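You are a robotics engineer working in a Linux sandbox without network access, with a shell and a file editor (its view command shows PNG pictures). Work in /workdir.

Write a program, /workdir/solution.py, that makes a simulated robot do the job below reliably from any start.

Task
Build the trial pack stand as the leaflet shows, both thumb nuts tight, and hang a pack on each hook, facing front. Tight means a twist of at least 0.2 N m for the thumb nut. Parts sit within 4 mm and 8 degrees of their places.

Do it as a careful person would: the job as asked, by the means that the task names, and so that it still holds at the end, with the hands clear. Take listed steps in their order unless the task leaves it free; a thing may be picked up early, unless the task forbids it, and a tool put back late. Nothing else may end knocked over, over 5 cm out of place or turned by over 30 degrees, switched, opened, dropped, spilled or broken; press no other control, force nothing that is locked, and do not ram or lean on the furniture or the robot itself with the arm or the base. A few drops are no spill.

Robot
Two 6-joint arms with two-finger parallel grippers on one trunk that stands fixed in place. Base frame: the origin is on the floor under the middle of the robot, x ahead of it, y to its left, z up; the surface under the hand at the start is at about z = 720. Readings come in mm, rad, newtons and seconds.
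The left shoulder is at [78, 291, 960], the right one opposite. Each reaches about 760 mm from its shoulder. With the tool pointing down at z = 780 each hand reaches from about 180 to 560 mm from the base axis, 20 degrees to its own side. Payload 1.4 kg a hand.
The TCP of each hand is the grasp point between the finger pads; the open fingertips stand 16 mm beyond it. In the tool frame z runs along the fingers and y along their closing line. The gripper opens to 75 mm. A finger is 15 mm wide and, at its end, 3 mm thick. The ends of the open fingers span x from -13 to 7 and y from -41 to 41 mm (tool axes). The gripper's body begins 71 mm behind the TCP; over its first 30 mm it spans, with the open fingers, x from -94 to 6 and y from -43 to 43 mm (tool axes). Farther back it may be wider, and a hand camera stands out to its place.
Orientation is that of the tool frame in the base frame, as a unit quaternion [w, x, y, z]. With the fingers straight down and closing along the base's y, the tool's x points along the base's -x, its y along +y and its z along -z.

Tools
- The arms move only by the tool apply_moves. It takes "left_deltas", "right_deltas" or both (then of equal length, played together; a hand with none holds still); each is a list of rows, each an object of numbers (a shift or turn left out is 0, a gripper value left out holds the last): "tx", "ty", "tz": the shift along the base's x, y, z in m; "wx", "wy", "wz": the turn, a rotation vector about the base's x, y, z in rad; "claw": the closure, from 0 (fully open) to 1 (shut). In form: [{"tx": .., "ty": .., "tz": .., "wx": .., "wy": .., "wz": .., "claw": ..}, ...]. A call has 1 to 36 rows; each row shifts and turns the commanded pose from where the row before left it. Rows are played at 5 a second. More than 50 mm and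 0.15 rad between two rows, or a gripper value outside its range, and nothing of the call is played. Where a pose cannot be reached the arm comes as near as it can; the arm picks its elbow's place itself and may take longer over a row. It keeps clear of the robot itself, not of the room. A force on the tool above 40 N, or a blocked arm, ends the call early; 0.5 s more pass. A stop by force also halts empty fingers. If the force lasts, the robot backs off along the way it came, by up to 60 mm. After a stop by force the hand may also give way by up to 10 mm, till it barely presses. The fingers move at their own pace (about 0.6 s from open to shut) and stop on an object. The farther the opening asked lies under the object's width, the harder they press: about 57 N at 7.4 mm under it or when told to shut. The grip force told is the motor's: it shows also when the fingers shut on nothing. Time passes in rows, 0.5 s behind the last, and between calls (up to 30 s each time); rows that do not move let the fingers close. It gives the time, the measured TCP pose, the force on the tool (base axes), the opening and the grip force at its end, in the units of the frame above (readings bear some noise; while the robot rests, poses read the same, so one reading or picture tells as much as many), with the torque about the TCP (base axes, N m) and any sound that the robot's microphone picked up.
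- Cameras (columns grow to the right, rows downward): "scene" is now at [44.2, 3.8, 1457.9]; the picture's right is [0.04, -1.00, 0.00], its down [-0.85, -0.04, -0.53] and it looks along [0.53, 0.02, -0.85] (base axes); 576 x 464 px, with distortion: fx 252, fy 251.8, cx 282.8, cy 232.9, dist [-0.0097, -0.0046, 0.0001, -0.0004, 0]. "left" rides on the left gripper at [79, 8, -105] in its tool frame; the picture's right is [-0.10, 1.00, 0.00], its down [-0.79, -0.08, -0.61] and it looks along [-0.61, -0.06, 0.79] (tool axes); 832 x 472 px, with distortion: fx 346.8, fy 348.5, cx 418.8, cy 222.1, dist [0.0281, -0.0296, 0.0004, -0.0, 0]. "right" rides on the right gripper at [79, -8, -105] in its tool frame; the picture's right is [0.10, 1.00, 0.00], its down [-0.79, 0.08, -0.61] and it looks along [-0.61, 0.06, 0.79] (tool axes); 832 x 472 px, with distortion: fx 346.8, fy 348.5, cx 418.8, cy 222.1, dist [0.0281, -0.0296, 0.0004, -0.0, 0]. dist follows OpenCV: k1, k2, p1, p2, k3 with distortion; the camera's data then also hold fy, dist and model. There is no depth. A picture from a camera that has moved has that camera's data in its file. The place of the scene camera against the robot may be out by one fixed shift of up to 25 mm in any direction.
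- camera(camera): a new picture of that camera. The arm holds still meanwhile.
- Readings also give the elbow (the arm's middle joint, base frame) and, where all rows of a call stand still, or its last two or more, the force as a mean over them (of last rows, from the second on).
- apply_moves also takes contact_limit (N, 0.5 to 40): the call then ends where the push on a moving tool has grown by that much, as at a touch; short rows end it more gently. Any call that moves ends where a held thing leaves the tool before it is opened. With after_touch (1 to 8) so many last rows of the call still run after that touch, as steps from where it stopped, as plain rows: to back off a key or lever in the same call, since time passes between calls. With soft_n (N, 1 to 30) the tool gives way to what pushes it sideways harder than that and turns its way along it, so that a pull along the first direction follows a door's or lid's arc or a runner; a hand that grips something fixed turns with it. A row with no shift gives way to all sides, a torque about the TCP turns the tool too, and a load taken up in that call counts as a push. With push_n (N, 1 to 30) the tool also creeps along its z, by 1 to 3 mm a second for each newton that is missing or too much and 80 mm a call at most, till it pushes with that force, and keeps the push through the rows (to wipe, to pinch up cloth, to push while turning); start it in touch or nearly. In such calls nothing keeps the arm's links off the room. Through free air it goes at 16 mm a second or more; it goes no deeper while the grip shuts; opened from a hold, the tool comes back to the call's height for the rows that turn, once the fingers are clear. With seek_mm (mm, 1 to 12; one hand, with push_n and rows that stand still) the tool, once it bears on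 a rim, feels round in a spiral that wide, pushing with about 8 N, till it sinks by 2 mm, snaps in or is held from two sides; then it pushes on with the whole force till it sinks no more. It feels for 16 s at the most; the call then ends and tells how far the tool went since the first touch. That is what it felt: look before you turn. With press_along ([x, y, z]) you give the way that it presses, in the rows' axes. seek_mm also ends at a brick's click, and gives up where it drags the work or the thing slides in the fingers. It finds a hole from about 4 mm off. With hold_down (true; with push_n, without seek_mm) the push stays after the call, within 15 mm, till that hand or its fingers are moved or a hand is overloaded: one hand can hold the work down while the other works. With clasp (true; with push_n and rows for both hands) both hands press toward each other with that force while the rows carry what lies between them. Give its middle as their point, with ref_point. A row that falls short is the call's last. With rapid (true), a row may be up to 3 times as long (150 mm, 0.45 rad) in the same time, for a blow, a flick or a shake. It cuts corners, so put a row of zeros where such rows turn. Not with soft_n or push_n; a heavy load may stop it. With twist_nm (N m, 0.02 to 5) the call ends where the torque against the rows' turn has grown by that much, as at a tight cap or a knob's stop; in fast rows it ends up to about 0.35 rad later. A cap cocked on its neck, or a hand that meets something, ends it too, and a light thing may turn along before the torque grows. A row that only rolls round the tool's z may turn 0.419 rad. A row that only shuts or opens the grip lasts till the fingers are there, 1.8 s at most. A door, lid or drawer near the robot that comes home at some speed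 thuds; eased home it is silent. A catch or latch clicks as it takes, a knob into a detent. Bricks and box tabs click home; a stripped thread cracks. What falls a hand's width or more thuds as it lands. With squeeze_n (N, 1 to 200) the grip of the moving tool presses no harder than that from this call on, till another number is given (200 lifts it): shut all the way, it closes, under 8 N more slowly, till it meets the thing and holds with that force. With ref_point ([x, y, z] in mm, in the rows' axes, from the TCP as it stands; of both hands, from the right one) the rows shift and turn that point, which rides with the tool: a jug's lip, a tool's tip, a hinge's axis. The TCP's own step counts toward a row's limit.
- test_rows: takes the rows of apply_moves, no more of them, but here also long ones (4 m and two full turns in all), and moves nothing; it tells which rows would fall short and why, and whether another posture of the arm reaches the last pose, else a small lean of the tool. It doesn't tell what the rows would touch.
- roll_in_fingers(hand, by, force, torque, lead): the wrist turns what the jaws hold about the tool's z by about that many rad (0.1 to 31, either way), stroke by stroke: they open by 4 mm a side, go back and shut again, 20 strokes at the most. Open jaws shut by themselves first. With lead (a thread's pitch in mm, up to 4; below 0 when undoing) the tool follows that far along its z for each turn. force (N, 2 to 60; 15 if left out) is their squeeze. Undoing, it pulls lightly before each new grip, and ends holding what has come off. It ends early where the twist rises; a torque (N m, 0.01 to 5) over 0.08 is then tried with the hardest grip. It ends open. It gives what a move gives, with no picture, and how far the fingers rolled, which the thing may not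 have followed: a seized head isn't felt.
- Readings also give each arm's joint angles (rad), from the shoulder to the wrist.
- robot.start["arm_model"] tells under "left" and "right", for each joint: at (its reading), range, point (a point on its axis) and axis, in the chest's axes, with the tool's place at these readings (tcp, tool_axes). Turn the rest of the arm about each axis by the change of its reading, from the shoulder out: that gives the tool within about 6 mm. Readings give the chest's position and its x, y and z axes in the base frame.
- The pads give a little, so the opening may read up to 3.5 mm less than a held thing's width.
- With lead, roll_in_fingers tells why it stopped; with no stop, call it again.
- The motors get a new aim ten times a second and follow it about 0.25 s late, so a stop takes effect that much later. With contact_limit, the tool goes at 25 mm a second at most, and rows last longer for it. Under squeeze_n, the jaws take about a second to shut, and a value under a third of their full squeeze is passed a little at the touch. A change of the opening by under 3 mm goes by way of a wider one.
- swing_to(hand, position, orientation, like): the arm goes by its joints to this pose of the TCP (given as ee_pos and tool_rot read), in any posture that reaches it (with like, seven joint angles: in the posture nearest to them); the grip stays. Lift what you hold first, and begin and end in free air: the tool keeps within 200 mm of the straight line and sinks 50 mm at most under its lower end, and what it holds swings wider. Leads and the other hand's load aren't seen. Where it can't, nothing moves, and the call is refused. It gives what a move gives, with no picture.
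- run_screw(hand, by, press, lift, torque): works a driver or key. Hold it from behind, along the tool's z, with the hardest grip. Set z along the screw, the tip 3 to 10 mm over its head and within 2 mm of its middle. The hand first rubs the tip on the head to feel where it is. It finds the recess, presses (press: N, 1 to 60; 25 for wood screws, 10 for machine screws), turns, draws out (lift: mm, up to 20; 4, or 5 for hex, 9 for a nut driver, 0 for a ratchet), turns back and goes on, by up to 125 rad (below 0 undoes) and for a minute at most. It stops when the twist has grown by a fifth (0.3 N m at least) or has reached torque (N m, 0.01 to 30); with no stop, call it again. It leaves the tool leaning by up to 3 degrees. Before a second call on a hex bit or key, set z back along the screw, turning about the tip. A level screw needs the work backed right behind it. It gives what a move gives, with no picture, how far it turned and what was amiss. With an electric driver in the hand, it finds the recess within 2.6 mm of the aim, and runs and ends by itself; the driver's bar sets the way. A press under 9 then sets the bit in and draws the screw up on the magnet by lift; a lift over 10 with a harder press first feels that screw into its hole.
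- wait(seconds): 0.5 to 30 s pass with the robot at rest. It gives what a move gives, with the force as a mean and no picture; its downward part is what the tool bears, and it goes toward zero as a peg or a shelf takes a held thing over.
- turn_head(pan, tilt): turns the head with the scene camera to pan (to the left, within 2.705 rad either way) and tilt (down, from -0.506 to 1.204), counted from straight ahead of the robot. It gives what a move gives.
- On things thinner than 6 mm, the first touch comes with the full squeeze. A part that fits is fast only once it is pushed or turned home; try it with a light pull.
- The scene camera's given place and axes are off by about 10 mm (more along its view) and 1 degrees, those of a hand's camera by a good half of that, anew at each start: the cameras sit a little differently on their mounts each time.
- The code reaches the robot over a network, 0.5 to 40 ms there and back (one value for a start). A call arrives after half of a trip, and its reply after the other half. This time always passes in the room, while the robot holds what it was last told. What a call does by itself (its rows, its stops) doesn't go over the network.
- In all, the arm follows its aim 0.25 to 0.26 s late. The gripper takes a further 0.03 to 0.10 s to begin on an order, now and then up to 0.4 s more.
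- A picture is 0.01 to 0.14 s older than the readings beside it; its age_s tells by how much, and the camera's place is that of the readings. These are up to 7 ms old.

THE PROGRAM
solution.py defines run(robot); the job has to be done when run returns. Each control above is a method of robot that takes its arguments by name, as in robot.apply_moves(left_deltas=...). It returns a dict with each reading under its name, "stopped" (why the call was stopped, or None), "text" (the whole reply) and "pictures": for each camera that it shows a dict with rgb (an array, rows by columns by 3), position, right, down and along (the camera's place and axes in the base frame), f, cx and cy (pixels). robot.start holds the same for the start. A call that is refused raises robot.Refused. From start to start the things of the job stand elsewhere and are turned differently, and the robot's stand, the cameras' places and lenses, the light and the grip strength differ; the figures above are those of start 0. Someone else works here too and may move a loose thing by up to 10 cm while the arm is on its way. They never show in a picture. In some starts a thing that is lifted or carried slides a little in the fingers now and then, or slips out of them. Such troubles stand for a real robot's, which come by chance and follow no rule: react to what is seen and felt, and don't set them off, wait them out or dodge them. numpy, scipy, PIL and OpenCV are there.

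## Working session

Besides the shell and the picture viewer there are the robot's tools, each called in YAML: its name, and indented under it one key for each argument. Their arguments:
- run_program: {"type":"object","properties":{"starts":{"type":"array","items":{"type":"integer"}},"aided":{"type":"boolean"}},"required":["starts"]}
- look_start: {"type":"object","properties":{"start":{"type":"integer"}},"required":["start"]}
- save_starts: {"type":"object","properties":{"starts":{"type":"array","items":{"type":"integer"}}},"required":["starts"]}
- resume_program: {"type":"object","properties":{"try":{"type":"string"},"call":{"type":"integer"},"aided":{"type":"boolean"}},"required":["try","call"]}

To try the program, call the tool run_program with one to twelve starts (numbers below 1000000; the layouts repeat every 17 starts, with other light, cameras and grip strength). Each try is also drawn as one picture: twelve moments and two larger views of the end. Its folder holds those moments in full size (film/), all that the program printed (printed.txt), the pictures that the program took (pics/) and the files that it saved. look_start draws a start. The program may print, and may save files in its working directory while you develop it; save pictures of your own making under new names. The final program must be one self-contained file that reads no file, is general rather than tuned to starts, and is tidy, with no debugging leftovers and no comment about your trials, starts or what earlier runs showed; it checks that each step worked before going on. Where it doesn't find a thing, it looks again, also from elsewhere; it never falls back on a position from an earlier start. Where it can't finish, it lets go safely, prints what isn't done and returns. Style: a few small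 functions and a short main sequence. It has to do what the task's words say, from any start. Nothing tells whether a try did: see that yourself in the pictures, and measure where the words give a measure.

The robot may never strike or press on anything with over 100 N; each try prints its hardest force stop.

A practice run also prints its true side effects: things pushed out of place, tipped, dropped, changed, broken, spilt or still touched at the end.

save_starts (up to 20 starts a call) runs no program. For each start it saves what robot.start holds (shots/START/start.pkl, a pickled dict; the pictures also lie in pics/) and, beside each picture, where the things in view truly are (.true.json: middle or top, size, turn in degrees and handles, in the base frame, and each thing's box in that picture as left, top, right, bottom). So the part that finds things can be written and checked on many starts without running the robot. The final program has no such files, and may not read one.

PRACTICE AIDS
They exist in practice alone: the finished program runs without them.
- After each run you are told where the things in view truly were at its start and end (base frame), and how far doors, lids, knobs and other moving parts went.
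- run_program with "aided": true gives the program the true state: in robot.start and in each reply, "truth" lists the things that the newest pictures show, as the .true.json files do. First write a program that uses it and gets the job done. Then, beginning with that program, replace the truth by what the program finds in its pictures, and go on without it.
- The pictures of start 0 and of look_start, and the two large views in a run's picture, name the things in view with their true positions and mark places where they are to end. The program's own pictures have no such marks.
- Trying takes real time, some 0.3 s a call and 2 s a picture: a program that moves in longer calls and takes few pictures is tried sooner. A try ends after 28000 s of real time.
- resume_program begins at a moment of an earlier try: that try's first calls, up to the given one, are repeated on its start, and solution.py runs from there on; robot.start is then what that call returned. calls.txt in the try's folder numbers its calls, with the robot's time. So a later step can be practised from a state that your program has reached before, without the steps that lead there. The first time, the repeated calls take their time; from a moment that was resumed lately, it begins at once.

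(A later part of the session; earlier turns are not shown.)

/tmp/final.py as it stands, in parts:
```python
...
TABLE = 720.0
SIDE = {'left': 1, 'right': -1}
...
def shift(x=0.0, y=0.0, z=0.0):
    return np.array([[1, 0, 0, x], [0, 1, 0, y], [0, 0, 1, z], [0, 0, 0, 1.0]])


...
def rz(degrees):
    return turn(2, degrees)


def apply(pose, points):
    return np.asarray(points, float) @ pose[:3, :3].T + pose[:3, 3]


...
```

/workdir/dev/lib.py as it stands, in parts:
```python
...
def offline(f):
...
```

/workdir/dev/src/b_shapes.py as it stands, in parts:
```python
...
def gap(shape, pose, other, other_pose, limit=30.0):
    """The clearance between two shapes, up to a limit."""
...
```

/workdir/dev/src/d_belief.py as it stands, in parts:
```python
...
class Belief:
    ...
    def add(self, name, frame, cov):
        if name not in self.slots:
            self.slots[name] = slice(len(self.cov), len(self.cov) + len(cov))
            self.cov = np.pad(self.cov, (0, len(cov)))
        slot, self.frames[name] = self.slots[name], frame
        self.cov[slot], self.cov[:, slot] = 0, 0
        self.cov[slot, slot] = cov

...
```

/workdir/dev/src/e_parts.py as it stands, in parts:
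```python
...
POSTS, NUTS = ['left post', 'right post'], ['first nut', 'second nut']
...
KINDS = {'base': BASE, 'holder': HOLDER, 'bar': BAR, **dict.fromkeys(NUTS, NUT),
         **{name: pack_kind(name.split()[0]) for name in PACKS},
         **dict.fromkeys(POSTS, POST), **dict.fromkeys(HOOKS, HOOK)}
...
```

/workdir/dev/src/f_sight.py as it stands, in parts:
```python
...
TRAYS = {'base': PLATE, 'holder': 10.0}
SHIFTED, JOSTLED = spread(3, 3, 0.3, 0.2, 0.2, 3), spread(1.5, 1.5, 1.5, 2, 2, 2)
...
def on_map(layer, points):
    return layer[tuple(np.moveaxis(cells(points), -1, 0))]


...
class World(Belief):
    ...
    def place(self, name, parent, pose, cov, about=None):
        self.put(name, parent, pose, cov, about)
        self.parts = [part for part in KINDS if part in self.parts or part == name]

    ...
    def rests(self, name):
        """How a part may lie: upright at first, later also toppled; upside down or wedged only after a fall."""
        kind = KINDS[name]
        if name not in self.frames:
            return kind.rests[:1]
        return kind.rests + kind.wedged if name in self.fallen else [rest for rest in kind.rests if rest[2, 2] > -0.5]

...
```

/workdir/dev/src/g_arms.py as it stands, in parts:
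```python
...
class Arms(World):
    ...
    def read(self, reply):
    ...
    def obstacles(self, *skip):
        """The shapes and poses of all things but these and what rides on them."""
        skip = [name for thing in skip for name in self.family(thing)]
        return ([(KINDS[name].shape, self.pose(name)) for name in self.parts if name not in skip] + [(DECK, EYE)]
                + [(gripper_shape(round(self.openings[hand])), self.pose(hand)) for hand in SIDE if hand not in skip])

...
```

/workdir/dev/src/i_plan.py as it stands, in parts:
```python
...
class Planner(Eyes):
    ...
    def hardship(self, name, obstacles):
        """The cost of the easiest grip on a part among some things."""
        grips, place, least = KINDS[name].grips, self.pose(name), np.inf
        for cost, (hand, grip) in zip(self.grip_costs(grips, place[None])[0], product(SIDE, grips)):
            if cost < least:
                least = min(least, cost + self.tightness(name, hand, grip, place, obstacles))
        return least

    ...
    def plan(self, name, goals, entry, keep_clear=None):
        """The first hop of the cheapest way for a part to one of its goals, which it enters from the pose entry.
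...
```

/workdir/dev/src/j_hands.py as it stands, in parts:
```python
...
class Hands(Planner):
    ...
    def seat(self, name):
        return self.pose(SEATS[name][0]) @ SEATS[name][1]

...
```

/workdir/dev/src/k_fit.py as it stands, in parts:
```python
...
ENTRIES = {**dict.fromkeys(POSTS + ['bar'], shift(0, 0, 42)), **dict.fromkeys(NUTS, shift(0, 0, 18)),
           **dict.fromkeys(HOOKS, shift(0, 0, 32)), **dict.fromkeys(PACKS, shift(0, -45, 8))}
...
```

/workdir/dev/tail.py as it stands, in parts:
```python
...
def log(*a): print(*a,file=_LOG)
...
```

```bash
cd /workdir/dev; cat src/g_arms.py
```

```text
# ---------------------------------------------------------------- moving the arms

OTHER = {'left': 'right', 'right': 'left'}
WOBBLE = spread(0.8, 0.8, 0.8, 0.25, 0.25, 0.25)
JOINT_REACH = np.array([400, 450, 350, 240, 170, 120])
LEEWAY = 0.05
TUCKED = np.array([0, -0.3, 1.9, 1.35, 0, 0])


def read_angles(reply, hand):
    angles = np.delete(reply[hand + '_joint angles'], 2) - [0, 0, 0, 0, np.pi / 2, 0]
    pose = forward(hand, angles * np.where([1, 0, 0, 0, 1, 1], -SIDE[hand], 1))
    pose[:3, 3] = reply[hand + '_ee_pos']
    return inverse(hand, pose)


def aimed_at(point, yaw, pitch, back=0.0):
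    """The pose of a tool that points at a point from some way back."""
    return shift(*point) @ rz(yaw) @ ry(-pitch) @ DOWN @ shift(0, 0, -back)


def size(step, lever=100.0):
    return np.hypot(norm(step[:3]), lever * norm(step[3:]))


def row(step):
    return dict(zip(('tx', 'ty', 'tz', 'wx', 'wy', 'wz'), map(float, np.r_[step[:3] / 1000, step[3:]])))


def line(corners, pace):
    """Joint angles along straight lines through some corners, about pace mm apart."""
    path = []
    for start, end in zip(corners, corners[1:]):
        count = int(np.ceil(norm((end - start) * JOINT_REACH) / pace))
        path += list(np.linspace(start, end, count + 1)[1:])
    return path


def roundabout(start, end, free):
    """A path of free joint angles, found by growing trees from both ends and then cutting corners; or None."""
    trees = [[start]], [[end]]
    for round_ in range(150):
        aim, tips = CHANCE.normal(start + CHANCE.uniform() * (end - start) - [0, 0.2, 0, 0, 0, 0], 0.35), [None, None]
        for side in (round_ % 2, 1 - round_ % 2):
            branch = min(trees[side], key=lambda branch: norm((branch[-1] - aim) * JOINT_REACH))
            for angles in takewhile(free, line([branch[-1], aim], 28)):
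                trees[side].append(branch := branch + [angles])
            aim, tips[side] = branch[-1], branch
        if np.allclose(tips[0][-1], tips[1][-1]):
            path = tips[0] + tips[1][-2::-1] if len(tips[1]) > 1 else tips[0]
            for _ in range(25):
                first, last = np.sort(CHANCE.choice(len(path), 2, replace=False))
                if all(map(free, CHANCE.permutation(cut := line([path[first], path[last]], 28)))):
                    path[first + 1:last + 1] = cut
            return path[1:]


class Arms(World):
    """Moves the arms between the things on the table. Poses given to it are true ones, not read ones."""

    def __init__(self, robot):
        super().__init__()
        self.robot, self.reply, self.setbacks = robot, robot.start, 0
        for hand in SIDE:
            self.add(hand + ' joints', Joints(hand, read_angles(self.reply, hand)), Joints.PRIOR)
            self.add(hand, Frame(hand + ' joints', EYE), WOBBLE)
            self.openings[hand] = self.reply[hand + '_width']

    def joints(self, hand):
        return self.frames[hand + ' joints']

    def reading(self, hand):
        return forward(hand, self.joints(hand).angles)

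    def angles_for(self, hand, tool):
        return self.joints(hand).reading_for(tool @ inv(self.frames[hand].local))

    def strain(self, hand, tools):
        """A cost that grows toward the joints' limits and as the arm is stretched, which makes it unsteady."""
        angles = self.joints(hand).reading_for(tools)
        slack, bend = leeway(angles), np.clip(angles[..., 2] - ELBOW_BEND, 0.1, np.pi / 2)
        return np.where(slack > LEEWAY, 0.1 / np.maximum(slack, LEEWAY) + 2 / np.sin(bend) - 2, np.inf)

    def whims(self, count):
        """Random costs that vary the choices when a step is tried again."""
        return CHANCE.uniform(0, min(2, 0.7 * self.setbacks), count)

    def held(self, hand):
        return next((part for part in self.parts if self.frames[part].parent == hand), None)

    def read(self, reply):
        self.reply = reply
        for hand in SIDE:
            joints, angles = self.joints(hand), read_angles(reply, hand)
            kept = np.exp(-norm((angles - joints.angles) * JOINT_REACH) / 200)
            joints.angles, self.openings[hand] = angles, reply[hand + '_width']
            joints.correct(0)
            self.fade(hand, kept, WOBBLE)
        return reply['stopped']

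    def play(self, hand, steps, opening=None, pace=45.0, **options):
        """Shifts and turns the commanded pose step by step; the fingers move at the end. Tells why it was stopped."""
        rows = []
        for step in np.array(steps, float):
            count = int(max(norm(step[:3]) / pace, norm(step[3:]) / 0.145)) + 1
            rows += [row(step / count)] * count
        if opening is not None:
            rows[-3:] = [{**each, 'claw': 1 - opening / 75} for each in rows[-3:]]
        for first in range(0, len(rows), 36):
            if self.read(self.robot.apply_moves(**{hand + '_deltas': rows[first:first + 36]}, **options)):
                return self.reply['stopped']

    def meets_robot(self, hand, steps):
        return 'would meet' in self.robot.test_rows(**{hand + '_deltas': [row(step) for step in steps]})['text']

    def steps(self, hand, path):
        poses = [self.reading(hand)] + [forward(hand, angles) for angles in path]
        return [between(*pair) for pair in zip(poses, poses[1:])]

    def follow(self, hand, path, **options):
        """Runs through some joint angles."""
        return self.play(hand, self.steps(hand, path), **options)

    def miss(self, hand, goal):
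        return between(self.reading(hand), forward(hand, self.angles_for(hand, goal)))

    def glide(self, hand, goal, leg=20.0, tolerance=0.8, rounds=5, **options):
        """Goes straight to a pose, making up for friction and sag by the readings after each leg."""
        start = self.pose(hand)
        way = between(start, goal)
        for part in np.linspace(0, 1, int(size(way) / leg) + 2)[1:]:
            if part < 1 or size(way) > tolerance:
                self.insist(self.play(hand, [self.miss(hand, stepped(start, part * way))], **options))
        for _ in range(rounds):
            if size(self.miss(hand, goal)) < tolerance:
                break
            self.insist(self.play(hand, [0.7 * self.miss(hand, goal)], **options))
        return size(self.miss(hand, goal))

    @staticmethod
    def insist(stopped):
        if stopped:
            raise Setback(f'the arm was stopped: {stopped}')

    def jaws(self, hand, opening, **options):
        """Opens or shuts a hand; a stop by force halts the fingers, so they are then told again."""
        for _ in range(3):
            if 'force' not in (self.play(hand, np.zeros((2, 6)), opening, **options) or ''):
                break

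    def bodies(self, hand, opening=None):
        """What moves with a hand: shapes and their poses in the tool's frame."""
        back = inv(self.pose(hand))
        return ([(gripper_shape(round(max(opening or 0, self.openings[hand]))), EYE)]
                + [(KINDS[name].shape, back @ self.pose(name)) for name in self.family(hand)[1:]])

    def obstacles(self, *skip):
        """The shapes and poses of all things but these and what rides on them."""
        skip = [name for thing in skip for name in self.family(thing)]
        return ([(KINDS[name].shape, self.pose(name)) for name in self.parts if name not in skip] + [(DECK, EYE)]
                + [(gripper_shape(round(self.openings[hand])), self.pose(hand)) for hand in SIDE if hand not in skip])

    def headroom(self, points):
        """How far points are from things that are not parts; those are taken to be tall, most so in their middle."""
        room = on_map(self.room, points)
        return np.maximum(room, (points[:, 2] - TABLE - 100 + 1.5 * np.minimum(room, 0)) / 1.5)

    def clearance(self, bodies, tool, obstacles, limit=30.0, table=True):
        for shape, offset in bodies:
            dots = apply(tool @ offset, shape.dots)
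            limit = min(limit, dots[:, 2].min() - TABLE if table else limit, self.headroom(dots).min())
            for other, where in obstacles:
                limit = gap(shape, tool @ offset, other, where, limit) if limit > 0 else limit
        return limit

    def arm_room(self, hand, angles, obstacles, others=()):
        """The clearance of an arm above its hand from things, and of all of it from the other arm at some angles."""
        balls, radii, arm = limbs(hand, angles), BALLS[:, 4], slice(2, 8)
        limit = min(40, (self.headroom(balls) - 0.7 * radii)[arm].min())
        for other in others:
            apart = norm(balls[:, None] - limbs(OTHER[hand], other), axis=2) - radii[:, None] - radii
            limit = min(limit, apart.min() - 5)
        for shape, pose in obstacles:
            limit = shape.distance(apply(inv(pose), balls[arm]), limit, radii[arm])
        return limit

    def room_at(self, hand, angles, bodies, obstacles, others=()):
        """The clearance of a whole arm at some angles."""
        limit = self.arm_room(hand, angles, obstacles, [self.joints(OTHER[hand]).angles, *others])
        return self.clearance(bodies, self.joints(hand).true_pose(angles), obstacles, limit)

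    def route(self, hand, end, opening):
        """Joint angles that lead to the end clear of all things: directly, over a raised way or round about.
        A load is kept over the table."""
        start, bodies, obstacles = self.joints(hand).angles, self.bodies(hand, opening), self.obstacles(hand)
        clear = lambda angles: self.room_at(hand, angles, bodies, obstacles)
        tucked = lambda angles, share: angles + share * (TUCKED - angles) * [0, 1, 1, 1, 0, 0]
        inland = lambda angles: on_map(self.inland, forward(hand, angles)[:3, 3])
        ends = [(angles, clear(angles) - 3) for angles in (start, end)]
        if self.arm_room(hand, end, obstacles) < 0:
            raise Blocked('there is no room for the arm')

        def raised(angles, height):
            higher = inverse(hand, shift(0, 0, height) @ forward(hand, angles))
            return higher if leeway(higher) > LEEWAY else angles - [0, height / 400, 0, 0, 0, 0]

        def safe(angles, margin):
            needed = min(margin, *(room + 0.15 * norm((angles - near) * JOINT_REACH) for near, room in ends))
            astray = self.held(hand) and margin > 10 and inland(angles) < min(100, inland(start), inland(end)) - 20
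            return not astray and leeway(angles) > min(0, leeway(start)) and clear(angles) >= needed

        ways = [[]] + [[raised(start, up), raised(end, down)] for up, down in
                       sorted(product((0, 50, 110, 180), repeat=2), key=sum)[1:]]
        ways += [[tucked(raised(start, up), share), tucked(raised(end, up), share)]
                 for share, up in product((0.5, 1), (0, 60))]
        for margin in (38, 22, 10):
            for way in ways:
                path = line([start, *way, end], 28)
                if all(safe(angles, margin) for angles in CHANCE.permutation(path)):
                    return path
            if margin < 30 and (path := roundabout(start, end, lambda angles: safe(angles, margin))):
                return path
        raise Blocked('there is no free way for the arm')

    def travel(self, hand, goal, opening=None):
        """Goes to a pose in free air."""
        end = self.angles_for(hand, goal)
        if leeway(end) < 0:
            raise Blocked('a pose is out of reach')
        load = self.held(hand)
        path = self.route(hand, end, opening) or [end]
        barred = lambda: self.meets_robot(hand, self.steps(hand, path[::-1][::1 + len(path) // 20][::-1]))
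        if opening and opening < self.openings[hand] - 3 and barred():
            self.jaws(hand, opening)
        if barred():
            raise Blocked('the robot is in its own way')
        self.insist(self.follow(hand, path if load else path[::-1][::2][::-1], opening=opening))
        if size(self.miss(hand, goal)) > 40:
            raise Setback('the arm fell short')

    def give_way(self, hand):
        """Takes a hand away from the other arm if it has got close to it."""
        bodies, obstacles = self.bodies(hand), self.obstacles(hand)
        room = lambda way: self.room_at(hand, inverse(hand, shift(*way) @ self.reading(hand)), bodies, obstacles)
        if self.arm_room(hand, self.joints(hand).angles, [], [self.joints(OTHER[hand]).angles]) < 25:
            ways = 20 * unit(np.array(list(product((-1, 0, 1), repeat=3))))
            way = max(ways, key=lambda way: room(way) + room(2 * way))
            self.play(hand, [np.r_[2 * way, 0, 0, 0]], pace=15)

    def park(self, *hands):
        for hand in hands:
            goal = shift(60, 300 * SIDE[hand]) @ rz(70 * SIDE[hand]) @ aimed_at((220, 0, 1000), 0, 5)
            if size(self.miss(hand, goal)) > 50:
                self.travel(hand, goal)
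```

```bash
cd /workdir/dev; cat script_drop.py; for r in 048_start7 060_start83 060_start86 065_start106; do echo == $r; grep -n -B4 -A1 "has slipped out" ../runs/$r/log.txt | head -8 | cut -c1-220; grep "RESOLVE\|TRUE \(bar\|left post\|right post\)" ../runs/$r/log.txt | head -8 | cut -c1-160; done; grep -h "checkpoint \(left post\|right post\|bar\)" ../runs/065_start1*/log.txt | head -30
```

```text
_rng=np.random.default_rng(int(abs(robot.start['left_ee_pos'][0]*10+robot.start['right_ee_pos'][1]*1000)))
_all=['left post','right post','bar','first nut','second nut','first hook','second hook','third hook']+PACKS
DROPS={n:_rng.uniform(0.1,0.95) for n in [_rng.choice(['left post','right post','bar','bar']),_rng.choice(NUTS),_rng.choice(HOOKS),_rng.choice(PACKS)]}
log('DROPS',DROPS);print('DROPS',{str(k):round(v,2) for k,v in DROPS.items()})
_fo=Arms.follow;_pr=Fitter.present
def _present(self,hand):
    name=self.held(hand)
    if name in NUTS and name in DROPS and UNDER:
        with suppress(Setback):
            self.travel(hand,aimed_at((350,60*SIDE[hand],960),-70*SIDE[hand],65))
            ax=self.pose(name)[:3,2]
            self.peer(OTHER[hand],self.pose(name)[:3,3],lambda rays:-6*rays@ax,backs=(80,120,170));log('UNDER',self.robot.n)
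            self.park(OTHER[hand])
            self.travel(hand,aimed_at((330,150*SIDE[hand],800),0,0))
    self._armed=True
    try: _pr(self,hand)
    finally: self._armed=False
def _follow(self,hand,path,**k):
    name=self.held(hand)
    if name in DROPS and getattr(self,'_armed',0):
        f=DROPS.pop(name);_fo(self,hand,path[:max(1,int(f*len(path)))],**k)
        log('DROP',name,self.pose(name)[:3,3]);self.jaws(hand,min(75,self.openings[hand]+14));self.jaws(hand,0)
        return 'dropped'
    return _fo(self,hand,path,**k)
UNDER=False
Arms.follow=_follow;Fitter.present=_present
whole(job,'survey','take_stock','set_base','clear_stand')
== 048_start7
908-  !! travel the arm was stopped: stopped in row 11 (left hand): the held thing left the tool; the commanded pose is now the measured one
909-==== checkpoint setback call 531
910-616s #531 recover
911-616s #531 check_load left
912:  !! check_load the bar has slipped out of the hand
913-==== checkpoint bar call 531
   TRUE left post [474.0, 213.0, 807.0] -18.0 0 err [ 0.1 -0.6 -0.6] -107.8
   TRUE right post [399.0, -19.0, 807.0] -18.0 0 err [-0.5 -1.6 -0.2] -108.2
== 060_start83
119-  !! glide the arm was stopped: stopped in row 1 (left hand): the held thing left the tool; the commanded pose is now the measured one
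120-==== checkpoint setback call 71
121-247s #71 recover
122-247s #71 check_load left
123:  !! check_load the bar has slipped out of the hand
124-247s #71 set_base
   RESOLVE bar 1 True 0.087 [430.7 -31.  732.4] [-0.2  0.1 10. ]
   RESOLVE bar 3 True 0.304 [431.4 -32.1 732.2] [ 0.2  0.  10. ]
   TRUE bar [432.0, -31.0, 731.0] -88.0 0 err [-0.6 -1.1  1.2] 92.0
   RESOLVE bar 1 True 0.074 [388.2  45.7 731.4] [ 0.3 -0.1 10. ]
   RESOLVE bar 3 True 0.318 [388.9  46.  732.2] [-0.  0. 10.]
   TRUE bar [390.0, 46.0, 731.0] -88.0 0 err [-1.1  0.   1.2] 91.6
   TRUE left post [439.0, 143.0, 807.0] -3.0 0 err [-1.4 -1.3  0.9] -92.5
   TRUE right post [429.0, -102.0, 807.0] -93.0 0 err [-1.5 -0.8  0.7] -92.2
== 060_start86
266-  !! travel the arm was stopped: stopped in row 9 (left hand): the held thing left the tool; the commanded pose is now the measured one
267-==== checkpoint setback call 167
268-495s #167 recover
269-495s #167 check_load left
270:  !! check_load the left post has slipped out of the hand
271-==== checkpoint left post call 167
   RESOLVE second nut 3 True 0.208 [205.3 -22.6 727.8] [ 0. -0. 10.]
   RESOLVE left post 1 True 0.027 [372.1 -74.6 735.7] [ 4.9 -8.7  0.1]
   RESOLVE left post 3 True 0.197 [371.7 -80.7 742.8] [-4.2  8.9 -1.6]
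   TRUE left post [373.0, -81.0, 744.0] 99.0 99 err [-1.3  0.3 -1.2] 25.5
   TRUE left post [447.0, 161.0, 807.0] 84.0 0 err [ 1.8  0.5 -1.1] -95.9
   TRUE right post [421.0, -81.0, 807.0] -96.0 0 err [-0.9 -0.4 -0.7] -96.3
   TRUE bar [434.0, 40.0, 869.0] -96.0 0 err [ 0.1 -0.3  0.1] -96.7
   TRUE bar [434.0, 41.0, 872.0] -96.0 1 err [ 0.1 -1.6  0.2] -96.6
== 065_start106
115-  !! travel the arm was stopped: stopped in row 12 (right hand): the held thing left the tool; the commanded pose is now the measured one
116-==== checkpoint setback call 66
117-154s #66 recover
118-154s #66 check_load right
119:  !! check_load the bar has slipped out of the hand
120-154s #66 set_base
--
325-  !! travel the arm was stopped: the held thing left the tool
   RESOLVE bar 1 True 0.056 [481.9  22.  739.3] [-0. -0. 10.]
   RESOLVE bar 3 True 0.251 [481.4  22.5 739.2] [-0.2  0.1 10. ]
   TRUE bar [481.0, 22.0, 739.0] -110.0 0 err [0.4 0.5 0.2] 70.1
   RESOLVE blue pack 1 True 0.100 [582.8 286.8 727.6] [ 9.6  2.8 -0. ]
   RESOLVE blue pack 3 True 0.543 [581.1 286.  728.9] [ 9.6  2.8 -0. ]
   TRUE left post [458.0, 180.0, 807.0] -103.0 0 err [ 0.7  0.4 -0.4] -103.3
   TRUE right post [404.0, -58.0, 807.0] -13.0 0 err [-0.1  0.   0.6] -103.0
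   TRUE bar [432.0, 61.0, 869.0] -103.0 0 err [ 0.1 -0.2  1.3] -102.8
==== checkpoint left post call 230
==== checkpoint right post call 356
==== checkpoint bar call 414
==== checkpoint left post call 151
==== checkpoint right post call 203
==== checkpoint bar call 260
==== checkpoint left post call 323
==== checkpoint right post call 376
==== checkpoint bar call 425
==== checkpoint left post call 254
==== checkpoint right post call 310
==== checkpoint bar call 365
==== checkpoint left post call 290
==== checkpoint right post call 340
==== checkpoint bar call 430
==== checkpoint left post call 101
==== checkpoint right post call 155
==== checkpoint bar call 208
==== checkpoint left post call 249
==== checkpoint right post call 325
==== checkpoint bar call 380
==== checkpoint left post call 148
==== checkpoint right post call 207
==== checkpoint bar call 260
```

```bash
cd /workdir/dev; cat src/k_fit.py
```

```text
# ---------------------------------------------------------------- fitting parts together

SEATS = {**{name: ('base', shift(x, SOCKET_Y, PLATE)) for name, x in zip(POSTS, (-SOCKET_X, SOCKET_X))},
         'bar': ('base', shift(0, SOCKET_Y, PLATE + SHOULDER)),
         **{name: (post, shift(0, 0, SHOULDER + BAR_HEIGHT)) for name, post in zip(NUTS, POSTS)},
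         **{name: ('bar', shift(x, 0, BAR_HEIGHT)) for name, x in zip(HOOKS, (-HOOK_PITCH, 0, HOOK_PITCH))},
         **{name: (hook, shift(0, -30, ROD_Z + 3.3 - HOLE_TOP)) for name, hook in zip(PACKS, HOOKS)}}
ENTRIES = {**dict.fromkeys(POSTS + ['bar'], shift(0, 0, 42)), **dict.fromkeys(NUTS, shift(0, 0, 18)),
           **dict.fromkeys(HOOKS, shift(0, 0, 32)), **dict.fromkeys(PACKS, shift(0, -45, 8))}
ASIDE = [(0, 0), (0, 0), (0, 0), (1, 0), (-1, 0), (0, 1), (0, -1), (0, 0), (1, 1), (-1, -1), (1, -1), (-1, 1)]
NUT_OPENING, SNUG, TIGHT = 43, 0.15, 0.27

# A point of a held part, the point of another part that it has to meet, and how the held part leans meanwhile.
Mate = namedtuple('Mate', 'name point target mouth lean', defaults=[EYE])


def finished(name, base):
    """The pose that a part has in the finished stand."""
    return base if name == 'base' else finished(SEATS[name][0], base) @ SEATS[name][1]


def stand_before(name, base):
    """The shapes and poses of the parts that are fitted before one."""
    return [(KINDS[part].shape, finished(part, base)) for part in takewhile(lambda part: part != name, SEATS)]


def seated(name):
    return Mate(name, (0, 0, 0), SEATS[name][0], SEATS[name][1][:3, 3])


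class Fitter(Hands):
    """Leads a held part into its seat; where there is little play, the other hand's camera watches."""

    def offset(self, name):
        return inv(self.seat(name)) @ self.pose(name)

    def locate(self, name):
        """A part that got lost over its seat may be in it after all."""
        if name in SEATS and name in self.parts and norm(self.offset(name)[:2, 3]) < 30:
            play = spread(1.5, 4 if name in PACKS else 1.5, 3, 2, 2, 2)
            self.place(name, SEATS[name][0], self.seat(name), play, self.seat(name))
            if self.examine(name):
                return self.lost.discard(name)
        super().locate(name)

    def apart(self, mate):
        """Where the held point is against the one it has to meet, in the seat's axes."""
        way = apply(self.pose(mate.name), mate.point) - apply(self.pose(mate.target), mate.mouth)
        return way @ self.seat(mate.name)[:3, :3]

    def doubt(self, mate):
        """The level direction in which a mate is least well known, and the deviation in it."""
        carry = self.pose(mate.name)[:2, :3] @ adjoint(shift(*-np.array(mate.point)))[:3]
        variances, directions = np.linalg.eigh(carry @ self.relative(mate.name, mate.target)[1] @ carry.T)
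        return np.r_[directions[:, 1], 0], np.sqrt(variances[1])

    def present(self, hand):
        """Holds a part before its seat and makes sure that the stand is still where it was."""
        name = self.held(hand)
        tools = [self.tool_for(hand, self.seat(name) @ shift(*spare * unit(ENTRIES[name][:3, 3])) @ ENTRIES[name])
                 for spare in (15, 10, 5, 0)]
        self.travel(hand, next((tool for tool in tools if leeway(self.angles_for(hand, tool)) > 0.01), tools[-1]))
        self.check_load(hand)
        if 'base' in self.missed and not self.seen & set(self.family('base')):
            self.sure.discard('base')
            raise Setback('the base is not where it was')

    def bring(self, name):
        hand = self.fetch(name)
        self.present(hand)
        return hand

    def watch(self, hand, mate):
        """Has the other hand look at a mate from the side, across the direction that is least well known."""
        witness, home = OTHER[hand], self.tool_for(hand, self.seat(mate.name))
        before, seen, in_vain = np.inf, {mate.name}, []
        screened = self.pose(hand)[:3, 1] * (mate.name in NUTS)
        for tries_left in reversed(range(5)):
            point, (axis, deviation) = apply(self.pose(mate.target), mate.mouth), self.doubt(mate)
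            more_to_gain = mate.name not in seen or 0.7 < deviation < 0.85 * before
            if self.watched == mate[:4] and (tries_left < 2 or not more_to_gain):
                break
            before = deviation if self.watched else np.inf
            self.allow_slide(hand, *((0.05, 0.15) if self.watched else (2.5, 1.5)), 6)
            dislike = lambda rays: (3 * abs(rays[:, 2] + 0.4) + 5 * (rays @ axis) ** 2 + alike(rays, in_vain)
                                    + 12 * np.maximum(0, abs(rays @ screened) - 0.7))
            seen = self.peer(witness, point, dislike, backs=(50, 80, 120, 170, 220, 270),
                             avoid=[home, home @ shift(0, 0, -STANDOFF)])
            if seen is None:
                break
            self.watched = mate[:4] if seen & {mate.target, 'base'} else None
            if not self.watched and (in_vain or not tries_left):
                self.sure.discard('base')
                raise Setback(f'the seat of the {mate.name} is not to be seen')
            if not self.watched or mate.name not in seen:
                in_vain.append(unit(point - self.pose(witness + ' camera')[:3, 3]))
                self.check_load(hand)
        if self.meets_robot(hand, [self.miss(hand, home)]):
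            self.withdraw(witness, 40)

    def glance(self, hand, askew=0.1, both=True):
        """Takes in a picture from the watching hand, if there is one, and one from the holding hand."""
        name = self.held(hand)
        stand = [name, *(self.family('base') if name in HOOKS + PACKS else ['base', 'bar', *POSTS])]
        self.allow_slide(hand, askew, 3 * askew, 2)
        seen = self.look(OTHER[hand] if self.watched else hand, stand)
        if name not in seen and not self.check_load(hand) and name not in self.look(OTHER[hand], stand):
            raise Setback(f'the {name} cannot be made out in the hand')
        if name in seen and both and self.watched:
            self.look(hand, stand)

    def steer(self, hand, mate, way, gain, **options):
        """Moves the held point by a way in the seat's axes, and turns the part about it if it is well out of line."""
        seat, point = self.seat(mate.name), apply(self.pose(mate.name), mate.point)
        askew = between(self.pose(mate.name), seat @ mate.lean)[3:]
        askew *= gain * max(0, 1 - 0.6 * DEG / norm(askew))
        goal = shift(*point + seat[:3, :3] @ way) @ twist(np.r_[0, 0, 0, askew]) @ shift(*-point) @ self.pose(hand)
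        self.insist(self.play(hand, [self.miss(hand, goal)], **options))

    def lead(self, hand, mate, place, tolerance=1.0):
        """Takes the held point to a place against the other one."""
        for gain in (0.9, 0.7, 0.7, 0.7):
            if norm(place - self.apart(mate)) > tolerance:
                self.steer(hand, mate, gain * (place - self.apart(mate)), gain, pace=8)

    def sink(self, hand, mate, height, aside=(0, 0), gain=0.5, press=7.0):
        """Lowers the held point to a height in even steps, which keep the joints' friction steady.
        Ends early when the hand trails its command by press mm; gives how far it trails."""
        behind = 0.0
        while (apart := self.apart(mate))[2] > height + 1.5 and behind < press:
            self.steer(hand, mate, np.r_[gain * (aside - apart[:2]), -3.5], gain)
            behind += 3.5 + self.apart(mate)[2] - apart[2]
        return max(0, behind)

    def engage(self, hand, mate, lift=18.0, depth=3.5, alone=0):
        """Gets the held point past the mouth. If it bears on a rim instead, the hand lifts it and tries again.
        So many tries are made alone before the other hand comes to watch. Gives how far the hand trails."""
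        for attempt, aside in enumerate(np.roll(ASIDE, -2 * self.setbacks, axis=0)):
            if attempt >= alone:
                self.watch(hand, mate)
            self.sink(hand, mate, 6, aside, gain=0.7, press=20)
            self.glance(hand)
            behind = self.sink(hand, mate, -3.5 - depth, aside)
            self.glance(hand, 0.4, both=False)
            if self.apart(mate)[2] < -depth:
                return behind
            if mate.target in POSTS:
                self.loosen(mate.target, spread(0, 0, 0, 0.5, 0.5, 0))
            self.steer(hand, mate, (*aside, lift + behind) - self.apart(mate), 1, pace=8)
            self.glance(hand, 0.3)
        raise Setback(f'the {mate.name} does not go into its seat')

    def release(self, hand, play):
        """Lets a part go in its seat, where it has some play, and checks that it stays there."""
        name, witness = self.held(hand), self.watched and OTHER[hand]
        self.place(name, SEATS[name][0], self.seat(name), play, self.seat(name))
        self.let_go(hand, self.grips[hand])
        self.watched = None
        if name not in self.look(hand) | (self.look(witness) if witness else set()) and not self.examine(name):
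            self.lose(name)
            raise Setback(f'the {name} has not stayed in its seat')

    def fit_post(self, name):
        hand = self.bring(name)
        self.engage(hand, seated(name)._replace(mouth=(*SEATS[name][1][:2, 3], SOCKET_TOP)))
        self.sink(hand, seated(name), 3)
        self.release(hand, spread(0.4, 0.4, 3, 0.7, 0.7, 1.5))

    def fit_bar(self, name):
        """Sets one eye over its stud, then the other."""
        hand = self.bring(name)
        eyes = [Mate(name, (x, 0, 0), post, (0, 0, STUD_TOP)) for x, post in zip((-SOCKET_X, SOCKET_X), POSTS)]
        eyes.sort(key=lambda eye: -norm(apply(self.frames[name].local, eye.point)))
        for _ in range(4):
            waiting = [eye for eye in eyes if self.apart(eye)[2] > -2.5]
            if waiting:
                lean = ry(np.sign(waiting[0].point[0]) * (4 if waiting == eyes else -3))
                self.engage(hand, waiting[0]._replace(lean=lean), 18 if waiting == eyes else 8)
        self.sink(hand, seated(name), 2, gain=0.7)
        self.glance(hand)
        self.release(hand, spread(2, 2, 3, 1.5, 1, 1))

    def sweep(self, hand, name, *tools):
        """For some tool poses in the frame of a nut's seat, joint angles that take them clockwise round the stud."""
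        seat = finished(name, self.pose('base'))
        yaws = range(0, 360, 8)
        angles = np.array([[self.angles_for(hand, seat @ rz(yaw) @ tool) for yaw in yaws] for tool in tools])
        angles = angles[:, np.argsort(angles[0, :, 5])]
        bent = angles[..., 2] > ELBOW_BEND + 17 * DEG
        within = (bent & (leeway(angles) > 0.04) & (abs(angles[..., 5]) < 1.98)).all(0)
        runs = np.flatnonzero(np.diff(np.r_[0, within, 0])).reshape(-1, 2)
        if np.ptp(runs, axis=1).max(initial=0) < 4:
            raise Setback(f'the {name} cannot be turned where the base stands')
        return angles[:, slice(*max(runs, key=np.ptp))]

    def roll(self, hand, path, **options):
        """Runs through the part of a sweep that lies ahead of the wrist."""
        ahead = (path[:, 5] - self.joints(hand).angles[5]) * (path[-1, 5] - path[0, 5]) > 0
        return self.follow(hand, path[ahead] if ahead.any() else path[-1:], **options)

    def has_caught(self, hand, name):
        """Tries a nut with a light pull: if its thread has caught, the post and the bar come up with it."""
        post, at_rest, height, lift = SEATS[name][0], deepcopy((self.frames, self.cov)), self.pose(hand)[2, 3], 0
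        eye, along = Mate(name, (0, 0, 0), 'bar', (SEATS[post][1][0, 3], 0, BAR_HEIGHT)), self.pose('bar')[:3, 0]
        while lift < 21 and self.pose(hand)[2, 3] < height + 5.5:
            lift += 3
            self.play(hand, [[0, 0, 3, 0, 0, 0]])
        self.loosen(post, spread(0, 0, 4, 0, 0, 0))
        self.loosen('bar', spread(0, 0, 2.5, 0, 1.2, 0), self.pose('bar'))
        with suppress(Setback):
            dislike = lambda rays: 5 * abs(rays[:, 2] + 0.3) + 3 * (rays @ along) ** 2
            self.peer(OTHER[hand], self.seat(name)[:3, 3], dislike, backs=(80, 120, 170, 220, 270))
        self.look(hand, [name, 'base', 'bar', *POSTS])
        caught = self.apart(eye)[2] < 9.8
        self.frames, self.cov = at_rest
        self.play(hand, [[0, 0, -lift, 0, 0, 0]], pace=4)
        self.park(OTHER[hand])
        return caught

    def start_nut(self, name):
        """Sets a nut on its stud and gives it its first turn before letting go."""
        hand = self.fetch(name)
        before_seat = shift(0, 0, 15) @ ENTRIES[name] @ inv(self.frames[name].local)
        start = self.joints(hand).true_pose(self.sweep(hand, name, before_seat)[0, 1])
        self.swap(name, rz(flat(inv(start @ self.frames[name].local) @ self.seat(name))[2]))
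        self.present(hand)
        behind = self.engage(hand, seated(name)._replace(mouth=(0, 0, STUD_TOP)), 12, 1.2)
        self.watched = None
        self.park(OTHER[hand])
        path = self.sweep(hand, name, shift(0, 0, 5) @ inv(self.frames[name].local))[0]
        self.roll(hand, path, twist_nm=SNUG)
        self.play(hand, [[0, 0, behind, 0, 0, 0]])
        if not self.has_caught(hand, name):
            self.roll(hand, path[::-1])
            raise Setback(f'the thread of the {name} has not caught')
        self.place(name, SEATS[name][0], self.seat(name) @ shift(0, 0, 5.5), spread(0.3, 0.3, 1.5, 1, 1, 1))

    def reach_nut(self, hand, name):
        """Gets a hand to a nut that is already on its stud."""
        if not self.examine(name):
            self.lose(name)
            raise Setback(f'the {name} has come off')
        self.park(OTHER[hand])
        sweep = self.sweep(hand, name, aimed_at((0, 0, 55), 0, 0))[0]
        self.travel(hand, self.joints(hand).true_pose(sweep[sweep[:, 2].argmax()]), NUT_OPENING)
        self.look(hand)

    def regrip_nut(self, hand, name):
        """Lets a nut go, turns back above it and grips it anew. Gives the sweep for the next stroke."""
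        over = lambda height: aimed_at((0, 0, np.clip(self.offset(name)[2, 3], 0, 6) + height), 0, 0)
        self.jaws(hand, NUT_OPENING)
        self.insist(self.roll(hand, self.sweep(hand, name, over(30))[0, ::-1]))
        self.loosen(name, spread(0, 0, 0.7, 0, 0, 0))
        self.look(hand)
        path = self.sweep(hand, name, over(20.5), over(30))[0]
        self.glide(hand, self.joints(hand).true_pose(path[0]), tolerance=1.8, rounds=3)
        self.jaws(hand, 0, squeeze_n=200)
        if abs(self.openings[hand] - 26) > 3:
            raise Setback(f'the fingers did not close on the {name} as they should')
        return path

    def twist_read(self, hand):
        return self.reply[hand + '_wrist_torque'][2]

    def twist_on(self, hand, wanted):
        """Turns on in small steps until the wrist's torque reads as wanted; gives the highest reading."""
        highest = 0.0
        for _ in range(14):
            if highest < wanted:
                self.play(hand, [[0, 0, 0, 0, 0, -2.5 * DEG]])
                highest = max(highest, self.twist_read(hand))
        return highest

    def fit_nut(self, name):
        """Turns a nut down stroke by stroke till it stops the hand, then measures the twist that it takes."""
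        hand, stopped, turned, twist_borne, friction = NUT_HANDS[name], None, 0.0, 0.0, [0.12]
        if self.frames[name].parent == SEATS[name][0]:
            self.reach_nut(hand, name)
        else:
            self.start_nut(name)
        while turned < 20 * np.pi:
            path, idle = self.regrip_nut(hand, name), np.median(friction)
            if stopped and (twist_borne := self.twist_on(hand, idle + TIGHT + 0.07) - idle) > TIGHT:
                break
            stopped = self.roll(hand, path, twist_nm=SNUG) or self.twist_read(hand) > idle + SNUG
            friction += [] if stopped else [self.twist_read(hand)]
            turned += np.ptp(path[:, 5])
        self.jaws(hand, NUT_OPENING)
        self.withdraw(hand, 40)
        self.look(hand)
        if twist_borne <= TIGHT or self.offset(name)[2, 3] > 3.3:
            raise Setback(f'the {name} has not come tight')
        print(f'The {name} is tight: it bears {twist_borne:.2f} N m.')
        self.tight.add(name)

    def fit_hook(self, name):
        """Sets a hook over the bar and pushes it down between its stops."""
        hand = self.bring(name)
        self.engage(hand, seated(name)._replace(point=(0, 0, -19)), alone=2)
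        self.sink(hand, seated(name), -8, press=10)
        self.glance(hand, 0.4)
        self.release(hand, spread(1.5, 0.3, 1.5, 2, 2, 1))

    def fit_pack(self, name):
        """Leads the hole in a pack's tab over the raised tip of the rod and on to the rod's middle."""
        hand, hole = self.bring(name), Mate(name, (0, 0, 80), SEATS[name][0], ROD_TIP)
        for place in ((0, -14, 0), (0, -6, 0), (0, 4, -1.5), (0, 13, -5)):
            self.lead(hand, hole, place)
            self.glance(hand, 0.3)
        if self.apart(hole)[1] < 7:
            raise Setback(f'the rod has missed the hole of the {name}')
        self.lead(hand, seated(name), (0, 0, 4), 1.5)
        self.lead(hand, seated(name), (0, 0, 0.5), 1.5)
        self.glance(hand, 0.3)
        self.release(hand, spread(1.5, 4, 1, 4, 3, 4))
```

```bash
cd /workdir/dev; cat > mc.py <<'EOF'
import sys,re,time,glob,os
os.environ['OMP_NUM_THREADS']='1';os.environ['OPENBLAS_NUM_THREADS']='1'
from lib import *
name=sys.argv[1];N=int(sys.argv[2]);rng=np.random.default_rng(int(sys.argv[3]) if len(sys.argv)>3 else 0)
cks=[]
for d in sorted(glob.glob('/workdir/runs/065_*')):
    m=re.search(f'checkpoint {name} call (\\d+)',open(d+'/log.txt').read())
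    if m: cks.append(f'{d}/ck_{int(m.group(1)):04d}.pkl')
kind=KINDS[name]
def drop(job):
    while True:
        r=int(rng.integers(len(kind.rests)));rest=kind.rests[r]
        a,b=job.pose(name)[:3,3],job.seat(name)[:3,3]
        p=a+rng.uniform(0.1,1)*(b-a)+rng.normal(0,40,3)
        yaw=rng.uniform(-180,180) if name!='bar' else rng.normal(90,25)
        pose=shift(p[0],p[1],TABLE)@rz(yaw)@rest
        if name in POSTS and r==0: continue
        for t,h in TRAYS.items():
            loc=apply(inv(job.pose(t))@pose,kind.shape.dots)
            if (np.abs(loc[:,:2])<KINDS[t].shape.high[:2]).all(1).mean()>0.5: pose=shift(0,0,h+0.3)@pose
        if on_map(job.floor,apply(pose,kind.shape.dots)).min()<3: continue
        if min(gap(kind.shape,pose,s,w,5) for s,w in job.obstacles(name))>0.1: return r,pose
for i in range(N):
    ck=cks[i%len(cks)];job=offline(ck);r,pose=drop(job)
    job.place(name,'table',pose,SHIFTED);job.fallen.add(name);seat=job.seat(name);t=time.time();res=None
    for job.setbacks in (1,3):
        try:
            hop=job.plan(name,[seat@tw for tw in kind.twins],seat@ENTRIES[name]@inv(seat));res=f'ok{job.setbacks} {hop.hand} p{hop.grip.pitch} w{hop.grip.width} last={hop.last}';break
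        except Hemmed:
            res='FAIL hardship %.1f'%job.hardship(name,job.obstacles(name,*SIDE))
    loc=apply(inv(job.pose('base'))@pose,kind.shape.middle)
    print(i,ck[-24:-12],'rest',r,'at',apply(pose,kind.shape.middle).round(),'base-rel',loc.round(),res,'%.0fs'%(time.time()-t),flush=True)
    if 'FAIL' in res: pickle.dump((ck,name,pose),open(f'/tmp/fail_{name.replace(" ","_")}_{i}.pkl','wb'))
EOF
(timeout 280 python3 mc.py bar 36 > /tmp/mc_bar.txt 2>&1 &) ; timeout 280 python3 mc.py 'right post' 36 > /tmp/mc_post.txt 2>&1; sleep 2; cat /tmp/mc_bar.txt /tmp/mc_post.txt
```

```text
0 065_start104 rest 5 at [541. 210. 732.] base-rel [-196.  122.   13.] ok1 left p30 w6 last=False 2s
1 065_start105 rest 0 at [498. 143. 732.] base-rel [-142.  105.   12.] ok1 left p30 w6 last=False 1s
2 065_start106 rest 0 at [ 596. -158.  732.] base-rel [177. 240.  13.] ok1 right p-20 w6 last=False 1s
3 065_start108 rest 0 at [543. 116. 732.] base-rel [-95. 127.  12.] ok1 left p20 w6 last=True 1s
4 065_start109 rest 5 at [416. 129. 740.] base-rel [-50.   2.  21.] ok1 left p0 w6 last=False 3s
5 065_start110 rest 1 at [418.  82. 737.] base-rel [-9.  6. 18.] ok1 left p0 w20 last=False 2s
6 065_start114 rest 0 at [401.  26. 740.] base-rel [63. 10. 20.] ok1 left p10 w6 last=True 1s
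7 065_start115 rest 5 at [486. 172. 732.] base-rel [-168.   73.   12.] ok1 left p30 w6 last=False 2s
8 065_start104 rest 0 at [548. 133. 732.] base-rel [-119.  137.   13.] ok1 left p10 w6 last=True 1s
9 065_start105 rest 4 at [444.  29. 740.] base-rel [-28.  50.  20.] FAIL hardship inf 6s
10 065_start106 rest 4 at [ 571. -185.  732.] base-rel [209. 223.  13.] FAIL hardship inf 5s
11 065_start108 rest 5 at [606. 304. 732.] base-rel [-288.  170.   13.] ok1 left p0 w6 last=False 3s
12 065_start109 rest 3 at [372.  85. 740.] base-rel [  2. -31.  21.] ok1 left p30 w6 last=False 2s
13 065_start110 rest 1 at [463.  62. 737.] base-rel [ 0. 54. 18.] ok1 left p0 w20 last=False 2s
14 065_start114 rest 1 at [389.  -3. 737.] base-rel [94.  6. 17.] ok1 left p0 w20 last=False 2s
15 065_start115 rest 5 at [557. 198. 732.] base-rel [-194.  143.   13.] ok1 left p30 w6 last=False 4s
16 065_start104 rest 0 at [476.  72. 732.] base-rel [-52.  72.  12.] FAIL hardship inf 3s
17 065_start105 rest 2 at [488.  23. 729.] base-rel [-22.  94.  10.] ok1 right p0 w20 last=False 2s
18 065_start106 rest 2 at [ 563. -114.  729.] base-rel [141. 198.  10.] ok1 left p30 w20 last=False 2s
19 065_start108 rest 2 at [534. 189. 729.] base-rel [-167.  110.   10.] ok1 left p0 w20 last=False 2s
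20 065_start109 rest 2 at [421.  61. 737.] base-rel [15. 22. 19.] ok1 left p0 w20 last=False 2s
21 065_start110 rest 5 at [465.  49. 740.] base-rel [12. 59. 21.] ok1 right p30 w6 last=False 3s
22 065_start114 rest 4 at [498.  89. 732.] base-rel [-20.  91.  12.] FAIL hardship inf 5s
23 065_start115 rest 5 at [527. 197. 732.] base-rel [-193.  114.   13.] ok1 left p0 w6 last=False 4s
24 065_start104 rest 3 at [543. 229. 732.] base-rel [-215.  122.   13.] ok1 left p-30 w6 last=False 2s
25 065_start105 rest 5 at [581. 187. 732.] base-rel [-186.  187.   13.] ok1 left p30 w6 last=False 3s
26 065_start106 rest 3 at [524.  31. 732.] base-rel [  8. 128.  12.] ok1 right p30 w6 last=False 3s
27 065_start108 rest 5 at [532. 301. 732.] base-rel [-278.   97.   12.] ok1 left p0 w6 last=False 3s
28 065_start109 rest 5 at [391.  22. 740.] base-rel [60.  2. 21.] ok1 left p0 w6 last=False 2s
29 065_start110 rest 3 at [541. -36. 732.] base-rel [ 77. 152.  13.] ok1 left p0 w6 last=False 3s
30 065_start114 rest 2 at [394.  -6. 737.] base-rel [96. 11. 17.] ok1 left p0 w20 last=False 2s
31 065_start115 rest 4 at [513. 140. 732.] base-rel [-136.  100.   12.] FAIL hardship inf 4s
32 065_start104 rest 3 at [529. 279. 732.] base-rel [-263.  103.   13.] ok1 left p0 w6 last=False 2s
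33 065_start105 rest 0 at [588. 216. 732.] base-rel [-215.  195.   13.] ok1 left p40 w6 last=False 1s
34 065_start106 rest 5 at [455.  46. 740.] base-rel [ 9. 58. 20.] ok1 right p30 w6 last=False 2s
35 065_start108 rest 5 at [468.  87. 740.] base-rel [-58.  55.  20.] ok1 right p30 w6 last=False 3s
0 065_start104 rest 1 at [ 386. -224.  727.] base-rel [252.  12.   6.] ok1 left p110 w14 last=False 3s
1 065_start105 rest 1 at [ 480. -143.  727.] base-rel [144.  87.   7.] ok1 right p110 w14 last=False 2s
2 065_start106 rest 1 at [442. -19. 735.] base-rel [76. 59. 15.] ok1 left p-50 w14 last=False 2s
3 065_start108 rest 1 at [ 473. -109.  727.] base-rel [137.  80.   7.] ok1 right p-70 w14 last=False 2s
4 065_start109 rest 1 at [463.   1. 735.] base-rel [64. 77. 16.] ok1 left p-50 w14 last=False 3s
5 065_start110 rest 1 at [493. -48. 727.] base-rel [100. 108.   7.] ok1 right p110 w14 last=False 2s
6 065_start114 rest 1 at [ 620. -170.  727.] base-rel [204. 268.   8.] FAIL hardship inf 6s
7 065_start115 rest 1 at [ 502. -210.  737.] base-rel [215.  92.  17.] ok1 right p-90 w14 last=False 3s
8 065_start104 rest 1 at [ 390. -181.  727.] base-rel [209.  12.   6.] ok1 right p90 w14 last=False 2s
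9 065_start105 rest 1 at [ 535. -248.  727.] base-rel [248. 142.   8.] ok1 right p70 w14 last=False 2s
10 065_start106 rest 1 at [381. -99. 727.] base-rel [167.  18.   7.] FAIL hardship inf 6s
11 065_start108 rest 1 at [504. -42. 727.] base-rel [ 67. 104.   7.] ok1 right p-70 w14 last=False 2s
12 065_start109 rest 1 at [ 435. -111.  737.] base-rel [180.  75.  18.] ok1 left p110 w14 last=False 2s
13 065_start110 rest 1 at [382. -21. 735.] base-rel [99. -6. 15.] ok1 left p90 w14 last=False 2s
14 065_start114 rest 1 at [428.  22. 735.] base-rel [61. 39. 15.] ok1 left p50 w14 last=True 2s
15 065_start115 rest 1 at [ 529. -207.  737.] base-rel [212. 120.  17.] FAIL hardship inf 6s
16 065_start104 rest 1 at [ 589. -275.  727.] base-rel [282. 220.   8.] FAIL hardship inf 6s
17 065_start105 rest 1 at [ 478. -123.  727.] base-rel [124.  84.   7.] ok1 right p70 w14 last=False 2s
18 065_start106 rest 1 at [ 531. -192.  727.] base-rel [224. 185.   7.] ok1 right p110 w14 last=False 2s
19 065_start108 rest 1 at [ 488. -128.  737.] base-rel [154.  97.  17.] ok1 right p70 w14 last=False 2s
20 065_start109 rest 1 at [348. -19. 735.] base-rel [109. -31.  16.] ok1 left p70 w14 last=False 2s
21 065_start110 rest 1 at [362. -75. 727.] base-rel [156. -13.   7.] FAIL hardship inf 6s
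22 065_start114 rest 1 at [ 422. -163.  737.] base-rel [242.  74.  18.] ok1 right p-70 w14 last=False 2s
23 065_start115 rest 1 at [ 515. -209.  737.] base-rel [213. 105.  17.] ok1 right p-90 w14 last=False 2s
24 065_start104 rest 1 at [535. -66. 727.] base-rel [ 80. 144.   8.] ok1 right p-70 w14 last=False 2s
25 065_start105 rest 1 at [ 478. -163.  727.] base-rel [164.  85.   7.] ok1 right p-70 w14 last=False 2s
26 065_start106 rest 1 at [502. -54. 727.] base-rel [ 97. 126.   7.] ok1 right p-70 w14 last=False 2s
27 065_start108 rest 1 at [ 452. -126.  727.] base-rel [156.  61.   7.] ok1 right p90 w14 last=False 2s
28 065_start109 rest 1 at [381.  19. 735.] base-rel [65. -8. 16.] ok1 right p-50 w14 last=False 2s
29 065_start110 rest 1 at [ 428. -190.  727.] base-rel [253.  77.   7.] ok1 left p60 w14 last=True 2s
30 065_start114 rest 1 at [ 500. -134.  737.] base-rel [196. 143.  18.] ok1 right p-70 w14 last=False 2s
31 065_start115 rest 1 at [ 510. -248.  737.] base-rel [253. 101.  17.] ok1 right p70 w14 last=False 3s
32 065_start104 rest 1 at [544. -34. 727.] base-rel [ 47. 150.   8.] ok1 left p110 w14 last=False 2s
33 065_start105 rest 1 at [434. -90. 735.] base-rel [91. 41. 15.] ok1 right p70 w14 last=False 2s
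34 065_start106 rest 1 at [439. -17. 735.] base-rel [75. 56. 15.] ok1 right p50 w14 last=True 2s
35 065_start108 rest 1 at [ 474. -130.  737.] base-rel [158.  84.  17.] ok1 right p-50 w14 last=False 2s
```

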